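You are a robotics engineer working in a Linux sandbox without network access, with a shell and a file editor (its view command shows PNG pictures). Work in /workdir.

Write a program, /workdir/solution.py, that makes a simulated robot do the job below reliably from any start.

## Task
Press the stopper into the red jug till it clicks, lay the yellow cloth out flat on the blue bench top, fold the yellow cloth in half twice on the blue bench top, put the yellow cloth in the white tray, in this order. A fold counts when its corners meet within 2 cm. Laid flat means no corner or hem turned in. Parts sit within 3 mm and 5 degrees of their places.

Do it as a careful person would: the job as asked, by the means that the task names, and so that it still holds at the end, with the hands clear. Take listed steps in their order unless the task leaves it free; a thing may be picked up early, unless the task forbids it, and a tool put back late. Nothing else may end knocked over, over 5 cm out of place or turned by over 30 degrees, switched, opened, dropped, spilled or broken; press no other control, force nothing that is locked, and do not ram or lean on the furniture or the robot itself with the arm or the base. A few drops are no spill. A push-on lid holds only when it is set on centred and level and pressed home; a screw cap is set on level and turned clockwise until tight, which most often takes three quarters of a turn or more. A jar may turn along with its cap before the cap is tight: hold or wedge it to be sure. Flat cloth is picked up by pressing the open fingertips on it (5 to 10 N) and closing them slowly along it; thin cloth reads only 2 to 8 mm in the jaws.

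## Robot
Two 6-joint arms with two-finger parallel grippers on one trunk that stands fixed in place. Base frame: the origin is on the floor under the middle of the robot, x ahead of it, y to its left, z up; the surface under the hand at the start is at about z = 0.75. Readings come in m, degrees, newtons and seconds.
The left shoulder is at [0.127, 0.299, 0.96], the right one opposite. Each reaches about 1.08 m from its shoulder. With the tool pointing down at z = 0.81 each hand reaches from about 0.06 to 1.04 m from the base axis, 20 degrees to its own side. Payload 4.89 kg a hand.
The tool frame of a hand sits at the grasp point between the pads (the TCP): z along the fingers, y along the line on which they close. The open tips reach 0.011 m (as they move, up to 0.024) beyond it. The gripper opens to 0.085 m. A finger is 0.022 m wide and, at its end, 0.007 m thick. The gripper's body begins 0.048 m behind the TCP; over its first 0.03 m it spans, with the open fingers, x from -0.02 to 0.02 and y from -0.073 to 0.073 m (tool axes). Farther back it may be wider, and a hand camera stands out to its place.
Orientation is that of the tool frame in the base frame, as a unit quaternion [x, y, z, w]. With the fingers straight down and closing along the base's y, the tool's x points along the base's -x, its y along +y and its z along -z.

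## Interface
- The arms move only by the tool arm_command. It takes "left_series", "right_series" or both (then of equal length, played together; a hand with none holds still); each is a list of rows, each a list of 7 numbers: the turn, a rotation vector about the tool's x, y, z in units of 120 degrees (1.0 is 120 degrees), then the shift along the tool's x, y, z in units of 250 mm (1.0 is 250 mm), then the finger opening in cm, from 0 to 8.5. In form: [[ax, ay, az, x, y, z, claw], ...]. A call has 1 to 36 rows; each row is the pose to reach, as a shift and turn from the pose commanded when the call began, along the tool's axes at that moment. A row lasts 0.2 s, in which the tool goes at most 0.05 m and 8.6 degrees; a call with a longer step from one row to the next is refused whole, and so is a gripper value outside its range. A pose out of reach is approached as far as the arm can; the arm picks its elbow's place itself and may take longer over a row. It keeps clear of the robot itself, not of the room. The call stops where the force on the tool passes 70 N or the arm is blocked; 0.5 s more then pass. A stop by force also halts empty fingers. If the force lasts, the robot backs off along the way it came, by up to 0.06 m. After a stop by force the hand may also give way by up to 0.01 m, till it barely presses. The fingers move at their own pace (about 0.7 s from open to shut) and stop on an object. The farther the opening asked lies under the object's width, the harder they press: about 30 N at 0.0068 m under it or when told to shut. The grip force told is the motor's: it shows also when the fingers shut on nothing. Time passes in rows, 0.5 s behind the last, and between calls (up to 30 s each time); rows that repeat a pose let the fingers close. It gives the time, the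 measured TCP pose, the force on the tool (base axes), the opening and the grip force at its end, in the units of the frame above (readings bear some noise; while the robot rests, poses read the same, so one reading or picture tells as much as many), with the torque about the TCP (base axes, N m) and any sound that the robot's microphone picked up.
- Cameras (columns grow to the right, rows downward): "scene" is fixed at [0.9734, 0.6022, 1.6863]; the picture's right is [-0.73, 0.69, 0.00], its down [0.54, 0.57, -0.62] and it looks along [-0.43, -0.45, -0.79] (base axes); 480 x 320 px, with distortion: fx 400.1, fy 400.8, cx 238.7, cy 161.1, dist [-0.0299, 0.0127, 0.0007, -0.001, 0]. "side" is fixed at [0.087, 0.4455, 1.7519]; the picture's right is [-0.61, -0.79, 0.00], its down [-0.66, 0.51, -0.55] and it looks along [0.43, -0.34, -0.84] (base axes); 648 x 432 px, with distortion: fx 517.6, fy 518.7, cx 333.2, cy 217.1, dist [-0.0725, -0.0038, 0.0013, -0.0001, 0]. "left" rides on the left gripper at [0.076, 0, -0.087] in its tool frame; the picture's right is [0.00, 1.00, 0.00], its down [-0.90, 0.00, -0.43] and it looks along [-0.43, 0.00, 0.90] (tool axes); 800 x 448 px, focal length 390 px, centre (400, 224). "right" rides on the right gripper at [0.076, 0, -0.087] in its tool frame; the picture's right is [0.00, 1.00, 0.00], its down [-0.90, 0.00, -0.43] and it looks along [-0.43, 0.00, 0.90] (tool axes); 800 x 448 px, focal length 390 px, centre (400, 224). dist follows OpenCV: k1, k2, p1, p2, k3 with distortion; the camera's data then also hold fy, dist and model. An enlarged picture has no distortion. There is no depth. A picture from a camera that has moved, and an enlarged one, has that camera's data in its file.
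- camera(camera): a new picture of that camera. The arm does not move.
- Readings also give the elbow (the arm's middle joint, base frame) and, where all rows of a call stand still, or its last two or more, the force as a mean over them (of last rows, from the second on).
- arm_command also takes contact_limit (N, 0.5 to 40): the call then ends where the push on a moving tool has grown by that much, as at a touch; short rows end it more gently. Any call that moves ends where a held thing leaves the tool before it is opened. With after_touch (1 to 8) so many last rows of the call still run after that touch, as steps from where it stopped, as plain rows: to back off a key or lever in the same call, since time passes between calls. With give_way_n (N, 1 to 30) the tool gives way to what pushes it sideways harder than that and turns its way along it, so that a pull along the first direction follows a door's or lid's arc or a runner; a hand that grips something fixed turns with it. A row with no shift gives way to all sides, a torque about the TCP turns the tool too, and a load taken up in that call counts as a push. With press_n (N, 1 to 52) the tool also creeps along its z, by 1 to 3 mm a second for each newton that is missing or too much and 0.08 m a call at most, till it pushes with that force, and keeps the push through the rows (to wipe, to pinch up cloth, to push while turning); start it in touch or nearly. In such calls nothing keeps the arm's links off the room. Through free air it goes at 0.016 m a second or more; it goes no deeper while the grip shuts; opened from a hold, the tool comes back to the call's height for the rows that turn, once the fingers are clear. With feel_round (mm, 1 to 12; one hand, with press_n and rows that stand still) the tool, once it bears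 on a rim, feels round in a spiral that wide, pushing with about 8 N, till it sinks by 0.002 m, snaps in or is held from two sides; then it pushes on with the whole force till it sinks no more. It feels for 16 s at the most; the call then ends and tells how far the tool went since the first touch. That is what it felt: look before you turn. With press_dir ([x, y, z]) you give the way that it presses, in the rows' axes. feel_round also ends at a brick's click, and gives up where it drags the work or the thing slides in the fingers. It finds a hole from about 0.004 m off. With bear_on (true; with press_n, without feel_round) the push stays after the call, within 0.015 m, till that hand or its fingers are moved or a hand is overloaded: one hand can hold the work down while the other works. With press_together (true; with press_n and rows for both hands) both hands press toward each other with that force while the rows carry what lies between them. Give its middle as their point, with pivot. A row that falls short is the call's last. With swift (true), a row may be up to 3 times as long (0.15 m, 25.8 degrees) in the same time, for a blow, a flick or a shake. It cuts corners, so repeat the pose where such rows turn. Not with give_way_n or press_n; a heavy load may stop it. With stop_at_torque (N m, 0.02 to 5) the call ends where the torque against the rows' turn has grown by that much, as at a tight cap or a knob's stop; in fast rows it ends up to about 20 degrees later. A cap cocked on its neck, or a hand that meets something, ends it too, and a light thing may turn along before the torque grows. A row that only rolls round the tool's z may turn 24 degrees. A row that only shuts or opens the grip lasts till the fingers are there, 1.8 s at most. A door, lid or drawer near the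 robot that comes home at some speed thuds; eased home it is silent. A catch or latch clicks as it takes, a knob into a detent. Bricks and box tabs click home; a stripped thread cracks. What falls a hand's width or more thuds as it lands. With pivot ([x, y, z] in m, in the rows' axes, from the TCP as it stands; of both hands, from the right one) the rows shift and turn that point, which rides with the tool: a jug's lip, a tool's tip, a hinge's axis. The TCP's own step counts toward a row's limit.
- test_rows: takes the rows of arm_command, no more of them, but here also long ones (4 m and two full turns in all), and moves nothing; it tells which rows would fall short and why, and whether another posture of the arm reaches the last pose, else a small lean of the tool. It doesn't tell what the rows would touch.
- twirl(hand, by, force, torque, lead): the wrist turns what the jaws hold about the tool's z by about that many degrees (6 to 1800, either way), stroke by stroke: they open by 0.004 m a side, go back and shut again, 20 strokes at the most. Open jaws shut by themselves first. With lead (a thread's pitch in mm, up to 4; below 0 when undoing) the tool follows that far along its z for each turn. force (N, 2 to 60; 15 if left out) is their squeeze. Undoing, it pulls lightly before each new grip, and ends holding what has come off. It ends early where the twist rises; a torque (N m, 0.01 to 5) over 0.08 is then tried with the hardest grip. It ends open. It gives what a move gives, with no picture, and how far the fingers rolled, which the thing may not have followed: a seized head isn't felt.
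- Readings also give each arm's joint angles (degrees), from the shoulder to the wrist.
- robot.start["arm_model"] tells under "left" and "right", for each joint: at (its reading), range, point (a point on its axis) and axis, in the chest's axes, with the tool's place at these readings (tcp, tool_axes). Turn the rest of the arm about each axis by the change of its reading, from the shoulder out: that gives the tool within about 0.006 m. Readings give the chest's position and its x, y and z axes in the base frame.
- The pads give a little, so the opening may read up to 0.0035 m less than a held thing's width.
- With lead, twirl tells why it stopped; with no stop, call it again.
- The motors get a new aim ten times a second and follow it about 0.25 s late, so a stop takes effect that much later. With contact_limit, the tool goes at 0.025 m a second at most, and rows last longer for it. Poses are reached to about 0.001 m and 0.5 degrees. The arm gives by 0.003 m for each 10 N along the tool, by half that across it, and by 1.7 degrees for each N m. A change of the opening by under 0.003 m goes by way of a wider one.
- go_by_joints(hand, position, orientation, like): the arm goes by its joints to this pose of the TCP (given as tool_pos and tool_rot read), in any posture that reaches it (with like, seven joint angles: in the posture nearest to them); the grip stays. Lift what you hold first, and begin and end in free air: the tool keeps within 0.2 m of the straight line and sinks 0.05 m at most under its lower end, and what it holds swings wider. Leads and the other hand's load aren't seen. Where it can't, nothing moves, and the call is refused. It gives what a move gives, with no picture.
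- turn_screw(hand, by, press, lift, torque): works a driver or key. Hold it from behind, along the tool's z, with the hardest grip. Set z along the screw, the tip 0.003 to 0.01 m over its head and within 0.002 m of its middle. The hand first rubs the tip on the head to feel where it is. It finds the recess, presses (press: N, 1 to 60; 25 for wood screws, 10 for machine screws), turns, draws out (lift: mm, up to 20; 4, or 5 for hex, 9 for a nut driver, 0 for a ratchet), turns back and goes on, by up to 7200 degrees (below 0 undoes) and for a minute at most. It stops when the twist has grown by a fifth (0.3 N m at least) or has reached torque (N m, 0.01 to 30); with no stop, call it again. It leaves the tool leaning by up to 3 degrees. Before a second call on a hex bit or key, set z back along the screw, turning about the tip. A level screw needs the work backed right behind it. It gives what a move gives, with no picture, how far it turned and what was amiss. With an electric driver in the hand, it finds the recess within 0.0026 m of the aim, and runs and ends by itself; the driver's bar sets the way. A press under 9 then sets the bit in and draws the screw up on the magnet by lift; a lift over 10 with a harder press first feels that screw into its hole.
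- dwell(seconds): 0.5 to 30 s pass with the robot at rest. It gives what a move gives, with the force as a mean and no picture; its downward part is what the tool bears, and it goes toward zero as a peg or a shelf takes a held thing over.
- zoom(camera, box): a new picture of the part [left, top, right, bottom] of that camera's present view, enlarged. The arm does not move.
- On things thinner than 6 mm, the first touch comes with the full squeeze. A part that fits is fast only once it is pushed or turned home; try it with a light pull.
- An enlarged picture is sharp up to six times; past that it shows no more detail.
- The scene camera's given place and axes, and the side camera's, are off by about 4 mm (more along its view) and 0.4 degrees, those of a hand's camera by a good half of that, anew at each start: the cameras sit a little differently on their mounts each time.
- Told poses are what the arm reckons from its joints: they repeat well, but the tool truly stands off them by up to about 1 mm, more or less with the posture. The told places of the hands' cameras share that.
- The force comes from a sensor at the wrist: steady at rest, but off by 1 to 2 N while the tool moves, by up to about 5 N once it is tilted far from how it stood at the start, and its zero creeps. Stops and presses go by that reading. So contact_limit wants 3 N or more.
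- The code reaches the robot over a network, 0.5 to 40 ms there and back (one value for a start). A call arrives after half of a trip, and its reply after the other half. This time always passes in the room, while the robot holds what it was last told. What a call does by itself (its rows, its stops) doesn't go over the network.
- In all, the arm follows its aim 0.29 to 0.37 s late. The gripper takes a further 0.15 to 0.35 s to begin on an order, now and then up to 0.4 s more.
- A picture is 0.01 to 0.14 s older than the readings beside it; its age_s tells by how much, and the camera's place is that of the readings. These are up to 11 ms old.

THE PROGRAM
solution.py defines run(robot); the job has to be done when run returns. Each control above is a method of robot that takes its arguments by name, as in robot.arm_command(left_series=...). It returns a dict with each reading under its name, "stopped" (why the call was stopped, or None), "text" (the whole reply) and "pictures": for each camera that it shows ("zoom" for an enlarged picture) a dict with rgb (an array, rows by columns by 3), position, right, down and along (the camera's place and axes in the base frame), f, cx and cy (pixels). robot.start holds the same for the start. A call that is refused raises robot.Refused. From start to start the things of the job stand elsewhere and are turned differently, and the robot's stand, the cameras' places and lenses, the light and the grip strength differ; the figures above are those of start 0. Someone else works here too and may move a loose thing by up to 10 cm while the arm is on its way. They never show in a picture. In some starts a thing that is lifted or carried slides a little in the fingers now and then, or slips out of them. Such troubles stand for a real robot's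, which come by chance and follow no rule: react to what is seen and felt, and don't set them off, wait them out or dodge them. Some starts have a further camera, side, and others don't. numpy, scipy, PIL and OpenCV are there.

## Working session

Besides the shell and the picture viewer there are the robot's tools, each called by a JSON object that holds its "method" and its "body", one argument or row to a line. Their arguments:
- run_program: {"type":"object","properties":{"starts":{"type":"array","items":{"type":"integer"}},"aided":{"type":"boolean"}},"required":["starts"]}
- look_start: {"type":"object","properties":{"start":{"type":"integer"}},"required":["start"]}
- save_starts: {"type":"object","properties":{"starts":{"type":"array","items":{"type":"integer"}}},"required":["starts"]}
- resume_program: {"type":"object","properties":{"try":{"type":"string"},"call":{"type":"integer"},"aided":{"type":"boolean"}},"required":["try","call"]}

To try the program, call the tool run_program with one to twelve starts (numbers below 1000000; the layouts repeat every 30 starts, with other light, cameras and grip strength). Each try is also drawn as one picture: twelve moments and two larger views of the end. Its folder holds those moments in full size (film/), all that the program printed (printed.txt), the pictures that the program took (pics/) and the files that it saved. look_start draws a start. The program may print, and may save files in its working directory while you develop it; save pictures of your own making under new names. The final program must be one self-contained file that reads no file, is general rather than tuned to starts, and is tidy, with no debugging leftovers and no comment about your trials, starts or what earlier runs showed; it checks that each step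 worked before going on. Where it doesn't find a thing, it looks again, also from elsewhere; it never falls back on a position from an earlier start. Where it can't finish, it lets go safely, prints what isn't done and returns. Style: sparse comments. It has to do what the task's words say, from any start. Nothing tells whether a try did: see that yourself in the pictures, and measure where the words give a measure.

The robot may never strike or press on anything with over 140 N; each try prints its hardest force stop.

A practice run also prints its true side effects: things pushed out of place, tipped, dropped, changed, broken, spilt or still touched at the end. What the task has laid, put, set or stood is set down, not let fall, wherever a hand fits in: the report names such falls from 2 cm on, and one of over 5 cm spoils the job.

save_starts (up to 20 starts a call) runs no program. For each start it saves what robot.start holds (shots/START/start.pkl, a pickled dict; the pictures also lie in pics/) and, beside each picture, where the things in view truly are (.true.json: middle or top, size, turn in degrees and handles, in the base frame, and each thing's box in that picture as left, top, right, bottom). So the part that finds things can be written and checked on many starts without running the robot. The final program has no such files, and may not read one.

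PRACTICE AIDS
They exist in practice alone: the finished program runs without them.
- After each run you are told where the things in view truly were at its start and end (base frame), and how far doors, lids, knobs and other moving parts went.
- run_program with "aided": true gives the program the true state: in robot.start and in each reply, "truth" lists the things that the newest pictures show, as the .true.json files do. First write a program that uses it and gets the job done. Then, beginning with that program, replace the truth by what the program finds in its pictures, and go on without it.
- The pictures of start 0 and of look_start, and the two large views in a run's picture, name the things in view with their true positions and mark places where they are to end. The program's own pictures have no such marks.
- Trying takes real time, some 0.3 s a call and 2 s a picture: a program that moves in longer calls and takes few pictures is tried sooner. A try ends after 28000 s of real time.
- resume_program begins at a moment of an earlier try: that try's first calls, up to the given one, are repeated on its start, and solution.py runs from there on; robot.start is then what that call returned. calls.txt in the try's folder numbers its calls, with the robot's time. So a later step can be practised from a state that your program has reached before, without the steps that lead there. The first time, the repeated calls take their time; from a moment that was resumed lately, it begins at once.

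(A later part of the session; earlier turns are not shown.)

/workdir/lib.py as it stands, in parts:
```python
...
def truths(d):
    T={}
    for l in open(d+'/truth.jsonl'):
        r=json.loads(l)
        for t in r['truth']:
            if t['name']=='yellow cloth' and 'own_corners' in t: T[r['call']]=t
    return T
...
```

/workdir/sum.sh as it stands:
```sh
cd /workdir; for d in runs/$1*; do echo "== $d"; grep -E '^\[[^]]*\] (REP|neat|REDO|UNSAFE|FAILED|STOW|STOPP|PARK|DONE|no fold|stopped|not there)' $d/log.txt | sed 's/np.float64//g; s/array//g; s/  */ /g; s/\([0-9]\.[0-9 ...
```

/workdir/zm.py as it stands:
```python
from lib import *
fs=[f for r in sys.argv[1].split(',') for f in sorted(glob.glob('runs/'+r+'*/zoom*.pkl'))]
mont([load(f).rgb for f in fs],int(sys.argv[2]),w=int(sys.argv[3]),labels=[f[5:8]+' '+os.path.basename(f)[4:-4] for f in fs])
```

{"method": "resume_program", "body": {
  "try": "072_start53",
  "call": 176,
  "aided": true
}}

```text
start 53: the program ran to its end; ended at 424 s after 35 calls; force stops 0; side effects: none; picture: runs/088_start53/film.png
truly, at the start (base frame, m): small red jug middle [0.616, 0.257, 0.842], turned 102.0 degrees; small black stopper middle [0.545, 0.423, 0.77], turned -47.0 degrees; yellow cloth middle [0.773, 0.261, 0.77], its own corners [[0.675, 0.286, 0.754], [0.728, 0.163, 0.751], [0.763, 0.218, 0.782], [0.804, 0.327, 0.751]], 29% lying open; blue bench top top [0.825, -0.02, 0.75], turned -90.0 degrees; tray top [0.695, -0.34, 0.754], turned -90.0 degrees; white tray middle [0.695, -0.34, 0.766], turned -90.0 degrees
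truly, at the end (base frame, m): small red jug middle [0.547, 0.504, 0.842], turned 102.0 degrees; small black stopper middle [0.545, 0.515, 0.931], turned -48.0 degrees; yellow cloth middle [0.753, 0.067, 0.752], its own corners [[0.85, 0.118, 0.755], [0.845, 0.117, 0.756], [0.849, 0.116, 0.751], [0.856, 0.118, 0.755]], 26% lying open; blue bench top top [0.825, -0.02, 0.75], turned -90.0 degrees; tray top [0.695, -0.34, 0.754], turned -90.0 degrees; white tray middle [0.695, -0.34, 0.766], turned -90.0 degrees
```

```bash
cd /workdir; sed -i "s/s\/  \*\/ \/g;/s\/  *\/ \/g; s\/\\\\([0-9]\\\\.[0-9]\\\\{4\\\\}\\\\)[0-9]*\/\\\\1\/g;/" sum.sh; sh sum.sh 088; python3 zm.py 088 4 400
```

```text
== runs/088_start53
[375.1 c0] REP 88 {'pics': ('grip', 'laid', 'open')}
[375.1 c1] REP start [0.547 0.169 0.755 0.547 0.167 0.754 0.855 0.056 0.751 0.856 0.057 0.759]
[401.8 c15] REP corner left [0.455 0.1188] [(-0.0019), (-0.0024)] [0.454 0.118 0.739 0.455 0.118 0.739 0.784 0.118 0.751 0.783 0.12 0.76 ]
[401.8 c16] REP corner right [ 0.455 -0.0488] [(0.0015), (-0.0064)] [0.454 0.118 0.739 0.455 0.118 0.739 0.784 0.118 0.751 0.783 0.12 0.76 ]
[401.8 c16] REP edges 0.48 [(0.0030), (0.0040)]
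[407.2 c17] REP gripped [(0.0019, 27.6), (0.0019, 27.4)] {'left': ([0.477, 0.098]), 'right': ([ 0.4735, -0.024 ])} [0.462 0.113 0.782 0.463 0.114 0.781 0.784 0.118 0.751 0.783 0.12 0.76 ]
[410.2 c21] REP top [0.0019, 0.0019] (+1,+76,z-4) (+0,+78,z-4) (+159,+71,z-149) (+160,+71,z-141) w123 [-1.2 0.8 0.2]
[410.2 c22] REP corner left [0.7829 0.1233] [(0.0045), (-0.0059)] [0.626 0.115 0.896 0.625 0.116 0.896 0.784 0.118 0.751 0.785 0.118 0.759]
[410.2 c23] REP corner right [ 0.7991 -0.044 ] [(-0.0079), (-0.0074)] [0.626 0.115 0.896 0.625 0.116 0.896 0.784 0.118 0.751 0.785 0.118 0.759]
[413.5 c26] REP laid [0.772 0.117 0.781 0.771 0.118 0.78 0.797 0.117 0.751 0.797 0.119 0.765]
[421.4 c32] neat? -107:170/1/3 -18:170/1/2 73:173/2/3 163:171/1/4
[421.4 c32] REP seen spread 11 (+0,-1,z5) (-5,+0,z6) (-1,+1,z1) (+6,-1,z5)
[424.3 c35] REP pack spread 11 (+0,-1,z5) (-5,+0,z6) (-1,+1,z1) (+6,-1,z5)
```

View /workdir/v/a.jpg

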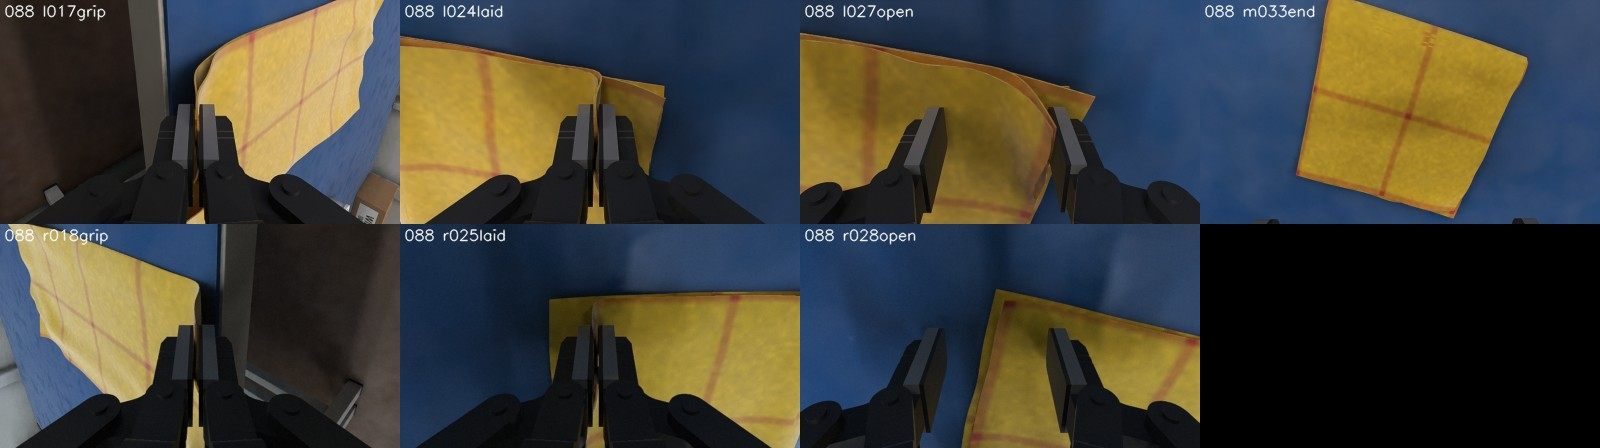

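```bash
cd /workdir; grep -E "^ +c(24|27|30) " runs/088_start53/log.txt | cut -c1-320; python3 - <<'EOF'
from lib import *
T=truths('runs/088_start53')
for c in sorted(T):
    if c>22: print(c,np.array(T[c]['own_corners']).ravel())
EOF
```

```text
      c24 t413.5 {} l:12 p[0.7715 0.1012 0.7849] a[-90. -10.   0.] f[-1.4  1.1  4.4] g0.0019 28.1 r:12 p[ 0.7747 -0.0207  0.782 ] a[ 90. -10.  -0.] f[-0.1  0.2  0.5] g0.0019 27.8 
      c27 t415.3 {} l:5 p[0.7887 0.1015 0.7798] a[-90.   5.  -0.] f[-1.   0.5 -0.1] g0.0451 0.0 r:5 p[ 0.7923 -0.02    0.7813] a[90.  5.  0.] f[0.1 0.4 0.1] g0.0456 0.0 
      c30 t417.1 {} l:5 p[0.8135 0.1023 0.8434] a[-90.   5.   0.] f[-1.5  0.1 -0.8] g0.0451 0.0 r:5 p[ 0.8176 -0.0205  0.8438] a[90.  5. -0.] f[0.  0.5 0. ] g0.0456 0.1 
23 [0.626 0.115 0.896 0.625 0.116 0.895 0.784 0.118 0.751 0.785 0.118 0.759]
24 [0.772 0.117 0.781 0.771 0.118 0.78  0.797 0.117 0.751 0.797 0.119 0.765]
25 [0.772 0.117 0.781 0.771 0.118 0.78  0.797 0.117 0.751 0.797 0.119 0.765]
26 [0.772 0.117 0.781 0.771 0.118 0.78  0.797 0.117 0.751 0.797 0.119 0.765]
27 [0.81  0.116 0.781 0.809 0.115 0.781 0.825 0.115 0.751 0.831 0.118 0.765]
28 [0.81  0.116 0.781 0.809 0.115 0.78  0.825 0.115 0.751 0.831 0.118 0.765]
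29 [0.81  0.116 0.781 0.809 0.115 0.78  0.825 0.115 0.751 0.831 0.118 0.765]
30 [0.85  0.118 0.755 0.845 0.117 0.756 0.849 0.116 0.751 0.856 0.118 0.755]
31 [0.85  0.118 0.755 0.845 0.117 0.756 0.849 0.116 0.751 0.856 0.118 0.755]
32 [0.85  0.118 0.755 0.845 0.117 0.756 0.849 0.116 0.751 0.856 0.118 0.755]
33 [0.85  0.118 0.755 0.845 0.117 0.756 0.849 0.116 0.751 0.856 0.118 0.755]
34 [0.85  0.118 0.755 0.845 0.117 0.756 0.849 0.116 0.751 0.856 0.118 0.755]
35 [0.85  0.118 0.755 0.845 0.117 0.756 0.849 0.116 0.751 0.856 0.118 0.755]
```

```bash
cd /workdir && ls && cat mk.sh && wc -l src/*.py && cat src/fold.py
```

```text
__pycache__
a.txt
b.txt
cn.py
ds.py
exp.py
f2.py
fake.py
fl.py
lib.py
mk.sh
pics
rep.sh
runs
rv.py
rv2.py
shots
show.sh
site0.py
solution.py
src
src_c11
src_c3
src_c4
src_c5
src_c7
src_c8
src_c9
start0
sum.sh
t1.py
t10.py
t11.py
t12.py
t13.py
t14.py
t15.py
t16.py
t17.py
t18.py
t19.py
t2.py
t20.py
t21.py
t22.py
t23.py
t24.py
t25.py
t26.py
t27.py
t28.py
t29.py
t3.py
t30.py
t31.py
t32.py
t33.py
t4.py
t5.py
t6.py
t7.py
t8.py
t9.py
tidy.py
v
vw.py
z.py
z2.py
zm.py
cd /workdir; cat src/base.py src/see.py src/shape.py src/arm.py src/body.py src/jug.py src/cloth.py src/flat.py src/fold.py "$@" > solution.py; python3 -m py_compile solution.py; date
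    52 src/arm.py
    96 src/base.py
   185 src/body.py
   219 src/cloth.py
   192 src/cloth_old.py
   110 src/dbg.py
    12 src/e1.py
    26 src/e10.py
    47 src/e11.py
    67 src/e12.py
    60 src/e13.py
    25 src/e14.py
    37 src/e15.py
    20 src/e16.py
     3 src/e2.py
    34 src/e3.py
    15 src/e4.py
    13 src/e4_f2.py
    57 src/e4h.py
    34 src/e5.py
    11 src/e6.py
    24 src/e7.py
    17 src/e8.py
    27 src/e9.py
   244 src/flat.py
   298 src/fold.py
   271 src/fold_old.py
   234 src/jug.py
   162 src/see.py
   164 src/shape.py
  2756 total


HALF = SIDE / 2
OVERHANG = 0.025
STAGE = 0.235
V = dict(inset=0.022, ahead=0.0, z=0.008, end=-10, wipe=0.025, stretch=0.001, pics=())  # dbg


def border(cam, xy, way, tone, z=BENCH_Z + 0.002):
    """How far along the way from this point the tone falls off; None if it does not within 25 mm."""
    m = Map(cam, xy, 0.045, 0.0005, z)
    run = np.arange(-0.03, 0.0301, 0.0005)
    band = xy + run[:, None, None] * way + np.linspace(-0.014, 0.014, 15)[:, None] * turned(way, 90)
    values = np.median(ndimage.map_coordinates(tone(m), np.moveaxis(m.cell(band), -1, 0), order=1), 1)
    high, low = np.median(values[:10]), np.median(values[-10:])
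    return run[(values > (high + low) / 2).sum() - 1] if high - low > 25 else None


def warmth(m):
    return m.rgb[..., 0] - m.rgb[..., 2]


def blue_tone(m):
    return 100 * np.clip(m.blue, 0, 1)


class Folding(Spreading):
    """Folds the cloth by sliding one side out over the bench's front edge, where the fingers can take all its layers flat."""

    def __init__(self, robot):
        super().__init__(robot)
        self.spine = -AHEAD

    def square_up(self, shape, side):
        """Turns the cloth on the bench till this side faces the robot."""
        turn = wrap(180 - bearing(side.out))
        depth = np.ptp(shape.quad() @ side.out)
        goal = np.array([self.edge + 0.035 + depth / 2, self.site[1]])
        line = 90 + 0.61 * turn
        if not self.slide([(shape.quad().mean(0), line - turn), (goal, line)], 0.1, 3.0):
            raise Unsafe("the cloth could not be turned")
        self.cloth = goal

    def jut_out(self, shape, side):
        """Slides this side out over the front edge; where the near and the far corners then lie."""
        middle, goal = side.middle - 0.075 * side.out, np.array([self.edge - OVERHANG + 0.075, self.site[1]])
        line = bearing(turned(side.out, -90))
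        if not self.slide([(middle, line), (goal, 90)], side.length / 2 - 0.022):
            raise Unsafe("the cloth could not be slid to the edge")
        quad = goal + turned(shape.quad() - middle, 90 - line)
        return [dict(zip(HANDS, sorted(pair, key=lambda c: -c[1]))) for pair in np.split(quad[quad[:, 0].argsort()], 2)]

    def corner_seen(self, hand, xy, end, z):
        """The picture, and the corner as the end and the side next to it tell; None if they are not near xy."""
        cam, side = self.look(hand).centre_on_fingers(), SIGN[hand] * heading(90)
        save(f"hover{self.ncall:03d}{hand}", cam)
        offsets = [border(cam, xy - 0.025 * side, end, warmth, z), border(cam, xy - 0.045 * end, side, warmth)]
        self.log("REP corner", hand, xy, offsets, corners(self).ravel())
        return cam, None if None in offsets else xy + offsets[0] * end + offsets[1] * side

    def fingertips(self, points, ahead, z, lean, jaws=0.0, **options):
        """A leg that puts the rear fingertip of each hand this far ahead of its point and above the bench."""
        across = np.insert(heading(lean), 1, 0) * jaws / 200
        return {**options, **{h: (at(points[h] + ahead * AHEAD, BENCH_Z + z) + across - down(-90 * s, lean).apply([0, 0, touch_z(jaws) - BENCH_Z]),
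                                  (-90 * s, lean), jaws) for h, s in SIGN.items()}}

    def take_end(self, near):
        """Lifts the jutting end on the lower fingers and closes on it. Where the tips hold it, or None."""
        self.travel({h: (at(near[h] + [0.012, -s * 0.022], TOUCH_Z + 0.07), -90 * s, WIDE) for h, s in SIGN.items()})
        edges = []
        for h, s in SIGN.items():
            cam, corner = self.corner_seen(h, near[h], -AHEAD, BENCH_Z - 0.003)
            edges.append(border(cam, np.array([self.edge, near[h][1] + 0.04 * s]), -AHEAD, blue_tone, BENCH_Z))
            near[h] = corner
        self.log("REP edges", self.edge, edges)
        if None not in edges:
            self.edge -= np.mean(edges)
        if any(c is None or not 0.016 < self.edge - c[0] < 0.036 for c in near.values()):
            return None
        inset = min(V["inset"], (near["left"][1] - near["right"][1]) / 2 - 0.061)
        grips = {h: np.array([min(near[h][0] + 0.02, self.edge + 0.001), near[h][1] - s * inset]) for h, s in SIGN.items()}
        self.go(self.fingertips(grips, -0.03, 0.04, 45, 7.0), self.fingertips(grips, -0.03, -0.032, 45, 7.0),
                self.fingertips(grips, -0.005, -0.032, 45, 7.0, step=0.015), self.fingertips(grips, -0.005, 0, 45, 7.0, step=0.012),
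                self.fingertips(grips, 0, 0.016, 45, 7.0, step=0.012), self.fingertips(grips, 0, 0.016, 45, rows=6, ease=True, rest=2))
        self.log("REP gripped", [(self.gap(h), self.now[h + "_gripper_force"]) for h in HANDS], grips, corners(self).ravel())
        pics(self, "grip")
        return grips

    def fold(self, shape, side):
        """Lays this side onto the opposite one; False if it could not be taken."""
        near, far = self.jut_out(shape, side)
        self.cloth = np.mean([*near.values(), *far.values()], 0)
        grips = self.take_end(near)
        if grips is None:
            return False

        def arc(part, z, lean, *jaws, **options):
            left, right = (far[h] + (grips[h] - near[h]) * [-1, 1] + [V["ahead"], 0] for h in HANDS)
            left, right = (grips[h] + (p - grips[h]) * part for h, p in zip(HANDS, (left, right)))
            half = unit(left - right) * norm(grips["left"] - grips["right"]) / 2
            return self.fingertips({h: (left + right) / 2 + s * half for h, s in SIGN.items()}, 0, z, lean, *jaws, **options)

        self.go(arc(0.12, 0.05, 35), arc(0.35, 0.105, 15), arc(0.52, 0.125, 0, rest=1), step=0.025)
        hung(self, "top %s" % [self.gap(h) for h in HANDS])
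        pics(self, "top")
        for h in HANDS:
            found = self.corner_seen(h, far[h], AHEAD, BENCH_Z + 0.002)[1]
            far[h] = far[h] if found is None else found
        self.go(arc(0.76, 0.088, V["end"]), arc(0.94, 0.032, V["end"]), arc(1, V["z"], V["end"], step=0.012, rest=1), step=0.022)
        pics(self, "laid")
        self.log("REP laid", corners(self).ravel())
        self.go(arc(1, V["z"], 5, 4.5, rows=4, ease=True, rest=1))
        pics(self, "open")
        self.go(arc(1 + V["wipe"] / 0.29, V["z"], 5, 4.5, step=0.012), arc(1.09, 0.07, 5, 4.5))
        self.cloth = np.mean(list(far.values()), 0) - HALF / 2 * AHEAD
        return True

    def is_neat(self, shape, length, slack):
        """Whether the outline is a clean rectangle of the right size: layers that lie askew make it larger or ragged."""
        sides = sorted(shape.sides(), key=lambda s: s.length)
        excess = np.array([s.length for s in sides]) - [HALF, HALF, length, length]
        self.log("neat?", *(f"{bearing(s.out):.0f}:{s.length * 1000:.0f}/{s.ragged * 1000:.0f}/{s.missing * 1000:.0f}" for s in shape.sides()))
        report(self, "seen")
        return shape.whole and np.abs(excess).max() < 0.016 + slack and all(s.ragged < 0.009 + slack and s.missing < 0.016 + slack for s in sides)

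    def halve(self, shape, is_whole):
        """Folds the longer sides in half; the new outline, or None if the cloth gets out of shape."""
        for _ in range(6):
            if not is_whole(shape):
                return None
            sides = shape.sides()
            ends = [s for k, s in enumerate(sides) if sides[k - 1].length > 0.75 * SIDE]
            side = min(ends, key=lambda s: s.out[0])
            if side.out[0] > -0.98 or side.middle[0] < self.edge + 0.008:
                self.square_up(shape, side)
            elif self.fold(shape, side):
                return self.see_cloth()
            else:
                shape = self.see_cloth()
                self.square_up(shape, min(shape.sides(), key=lambda s: s.out[0]))
            shape = self.see_cloth()
        return None

    def fold_twice(self, shape, slack):
        """The outline of the folded cloth, or None if a fold came out badly."""
        sides_true(self, "flat")
        shape = self.halve(shape, lambda s: min(side.length for side in s.sides()) > SIDE - 0.03)
        shape = shape and self.halve(shape, lambda s: self.is_neat(s, SIDE, slack))
        self.spine = -AHEAD
        return shape if shape and self.is_neat(shape, HALF, slack) else None


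class Stowing(Folding):
    """Tows the folded cloth into the tray, so that its corners lie together all the way."""

    def spine_of(self, shape):
        return max(shape.sides(), key=lambda s: s.out @ self.spine)

    def check_tray(self):
        """Looks at the tray and at the cloth beside it; the cloth's outline."""
        for _ in range(3):
            p = self.within_reach("right", at(self.tray[0] + [-0.14, 0.02], 1.22), 0)
            self.travel({"right": (p, (0, 0, 0), WIDE), "left": self.aside("left")})
            cam = self.look("right")
            save(f"tray{self.ncall:03d}", cam)
            found = find_tray(cam, self.bench)
            self.log("tray", found, self.tray)
            if found is not None and found[3] and np.ptp(found[1]) < 0.012:
                self.tray = found
                return
            if found is not None:
                self.tray = (found[0], *self.tray[1:])

    def spin(self, shape, way, goal):
        """Slides the folded cloth under one open hand till it lies at the goal with its spine this way."""
        out, middle = self.spine_of(shape).out, shape.quad().mean(0)
        turn = wrap(bearing(way) - bearing(out))
        yaw = self.best_yaw("right", turned(out, 90), turn)
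        steps = np.linspace(0, 1, int(max(abs(turn) / 5, norm(goal - middle) / 0.014)) + 2)
        if not self.rub([[{"right": (middle + (goal - middle) * t, yaw + turn * t)} for t in steps]], {"right": WIDE}):
            return False
        self.cloth, self.spine = goal, way
        return True

    def tow(self, side, middle, way, misses):
        """Slides one finger of the leaning hand under the spine, takes it and draws it over the rim to the far wall."""
        aside = (0, 0.035, -0.035)[misses % 3] * turned(side.out, 90)
        edge, yaw = side.middle + aside, self.best_yaw("right", side.out)
        grip = dict(edge=edge, out=side.out, xy=edge, yaw=yaw)
        self.travel(self.hover({"right": grip}, 4.5))
        grip = self.closer("right", grip)
        if grip is None:
            return False

        def tip(xy, z, lean, jaws=0.0, **options):
            back = down(yaw, 0, lean).apply([0, jaws / 200, BENCH_Z - touch_z(jaws)])
            return {"right": (at(xy, BENCH_Z + z + 0.007 * np.sin(np.radians(lean))) + back, (yaw, 0, lean), jaws), **options}

        edge = grip["xy"]
        self.go(tip(edge + 0.015 * way, 0.04, 45, 2.5), tip(edge + 0.012 * way, 0.006, 45, 2.5, step=0.012),
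                tip(edge + 0.012 * way, 0.0005, 45, 2.5, rest=1))
        self.go(tip(edge - (0.012 + 0.003 * misses) * way, 0.0005, 45, 2.5, step=0.006, rest=1))
        self.go({"rows": 6, "ease": True, "right": (None, None, 0.0)}, {"rows": 2, "right": ()})
        self.go({"step": 0.015, "right": (self.pos("right") + 0.04 * UP,)})
        self.log("REP scooped", self.gap("right"), self.now["stopped"])
        if not self.holding(["right"]):
            self.release(["right"], 2.5)
            return False
        path = ((-0.06, 0.09, 10), (0.03, 0.065, 10), (0.056, 0.035, 8), (0.069, 0.015, 5))
        self.carry(tip(edge + 0.02 * way, 0.085, 20), *(tip(middle + aside + d * way, z, lean) for d, z, lean in path), step=0.02, near="tray")
        self.release(["right"], 2.5, "tray")
        self.cloth = middle
        return True

    def stow(self, shape, slack):
        """True once the cloth is seen to lie folded inside the tray."""
        self.check_tray()
        misses = 0
        for _ in range(10):
            middle, half, turn = self.tray[:3]
            way, side = heading(turn - 90), self.spine_of(shape)
            ahead, aside = turned(side.middle - middle, 90 - turn) + [STAGE, 0]
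            if not -0.03 < ahead < 0.008 or abs(aside) > 0.025 or side.out @ way < 0.975:
                self.spin(shape, way, middle - (STAGE + (side.middle - shape.quad().mean(0)) @ side.out) * way)
            else:
                misses += not self.tow(side, middle, way, misses)
            shape = self.see_cloth("right")
            if not self.is_neat(shape, HALF, slack + 0.008):
                return False
            if (np.abs(turned(shape.points - middle, -turn)) < half).all():
                return True
        return False


class Job(Stowing):
    def __init__(self, robot):
        super().__init__(robot)
        self.undone = ["the stopper is not pressed home", "the cloth is not laid flat",
                       "the cloth is not folded twice", "the cloth is not in the tray"]

    def do_cloth(self, rounds=6):
        """Begins again from the flat cloth whenever a fold comes out badly."""
        self.choose_site()
        steps = self.undone
        for attempt in range(rounds):
            slack = 0.002 * max(attempt - 2, 0) ** 2
            try:
                self.undone = steps
                shape = self.lay_flat()
                self.undone = steps[1:]
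                shape = self.fold_twice(shape, slack)
                if shape:
                    closeups(self, shape, "pack")
                    self.undone = steps[2:]
                    if self.stow(shape, slack):
                        closeups(self, self.see_cloth("right"), "tray", "right")
                        self.undone = []
                        return
            except Unsafe:
                self.log("UNSAFE", self.why)
                self.let_go()
            self.hints, self.trailing = [], None
            self.log("REDO")
        raise Failed("the folds kept coming out badly")

    def do_all(self):
        self.overview()
        self.stopper_jug()
        self.undone = self.undone[1:]
        self.log("STOPPERED")
        self.park_jug()
        self.do_cloth()
        self.log("STOWED")

    def clear_hands(self):
        self.let_go()
        if self.bench is not None:
            self.travel({h: self.aside(h) for h in HANDS})

    def attempt(self, work):
        try:
            work()
            return True
        except (Failed, self.robot.Refused) as error:
            self.log("FAILED", error)
            print(f"Stopped: {error}")
            return False


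def run(robot):
    job = Job(robot)
    if not job.attempt(job.do_all):
        job.attempt(job.let_go)
    if not job.attempt(job.return_jug):
        job.undone.append("the jug is not back in its place")
    job.attempt(job.clear_hands)
    job.log("DONE")
    print("Not done: " + "; ".join(job.undone) if job.undone else "Done.")
```

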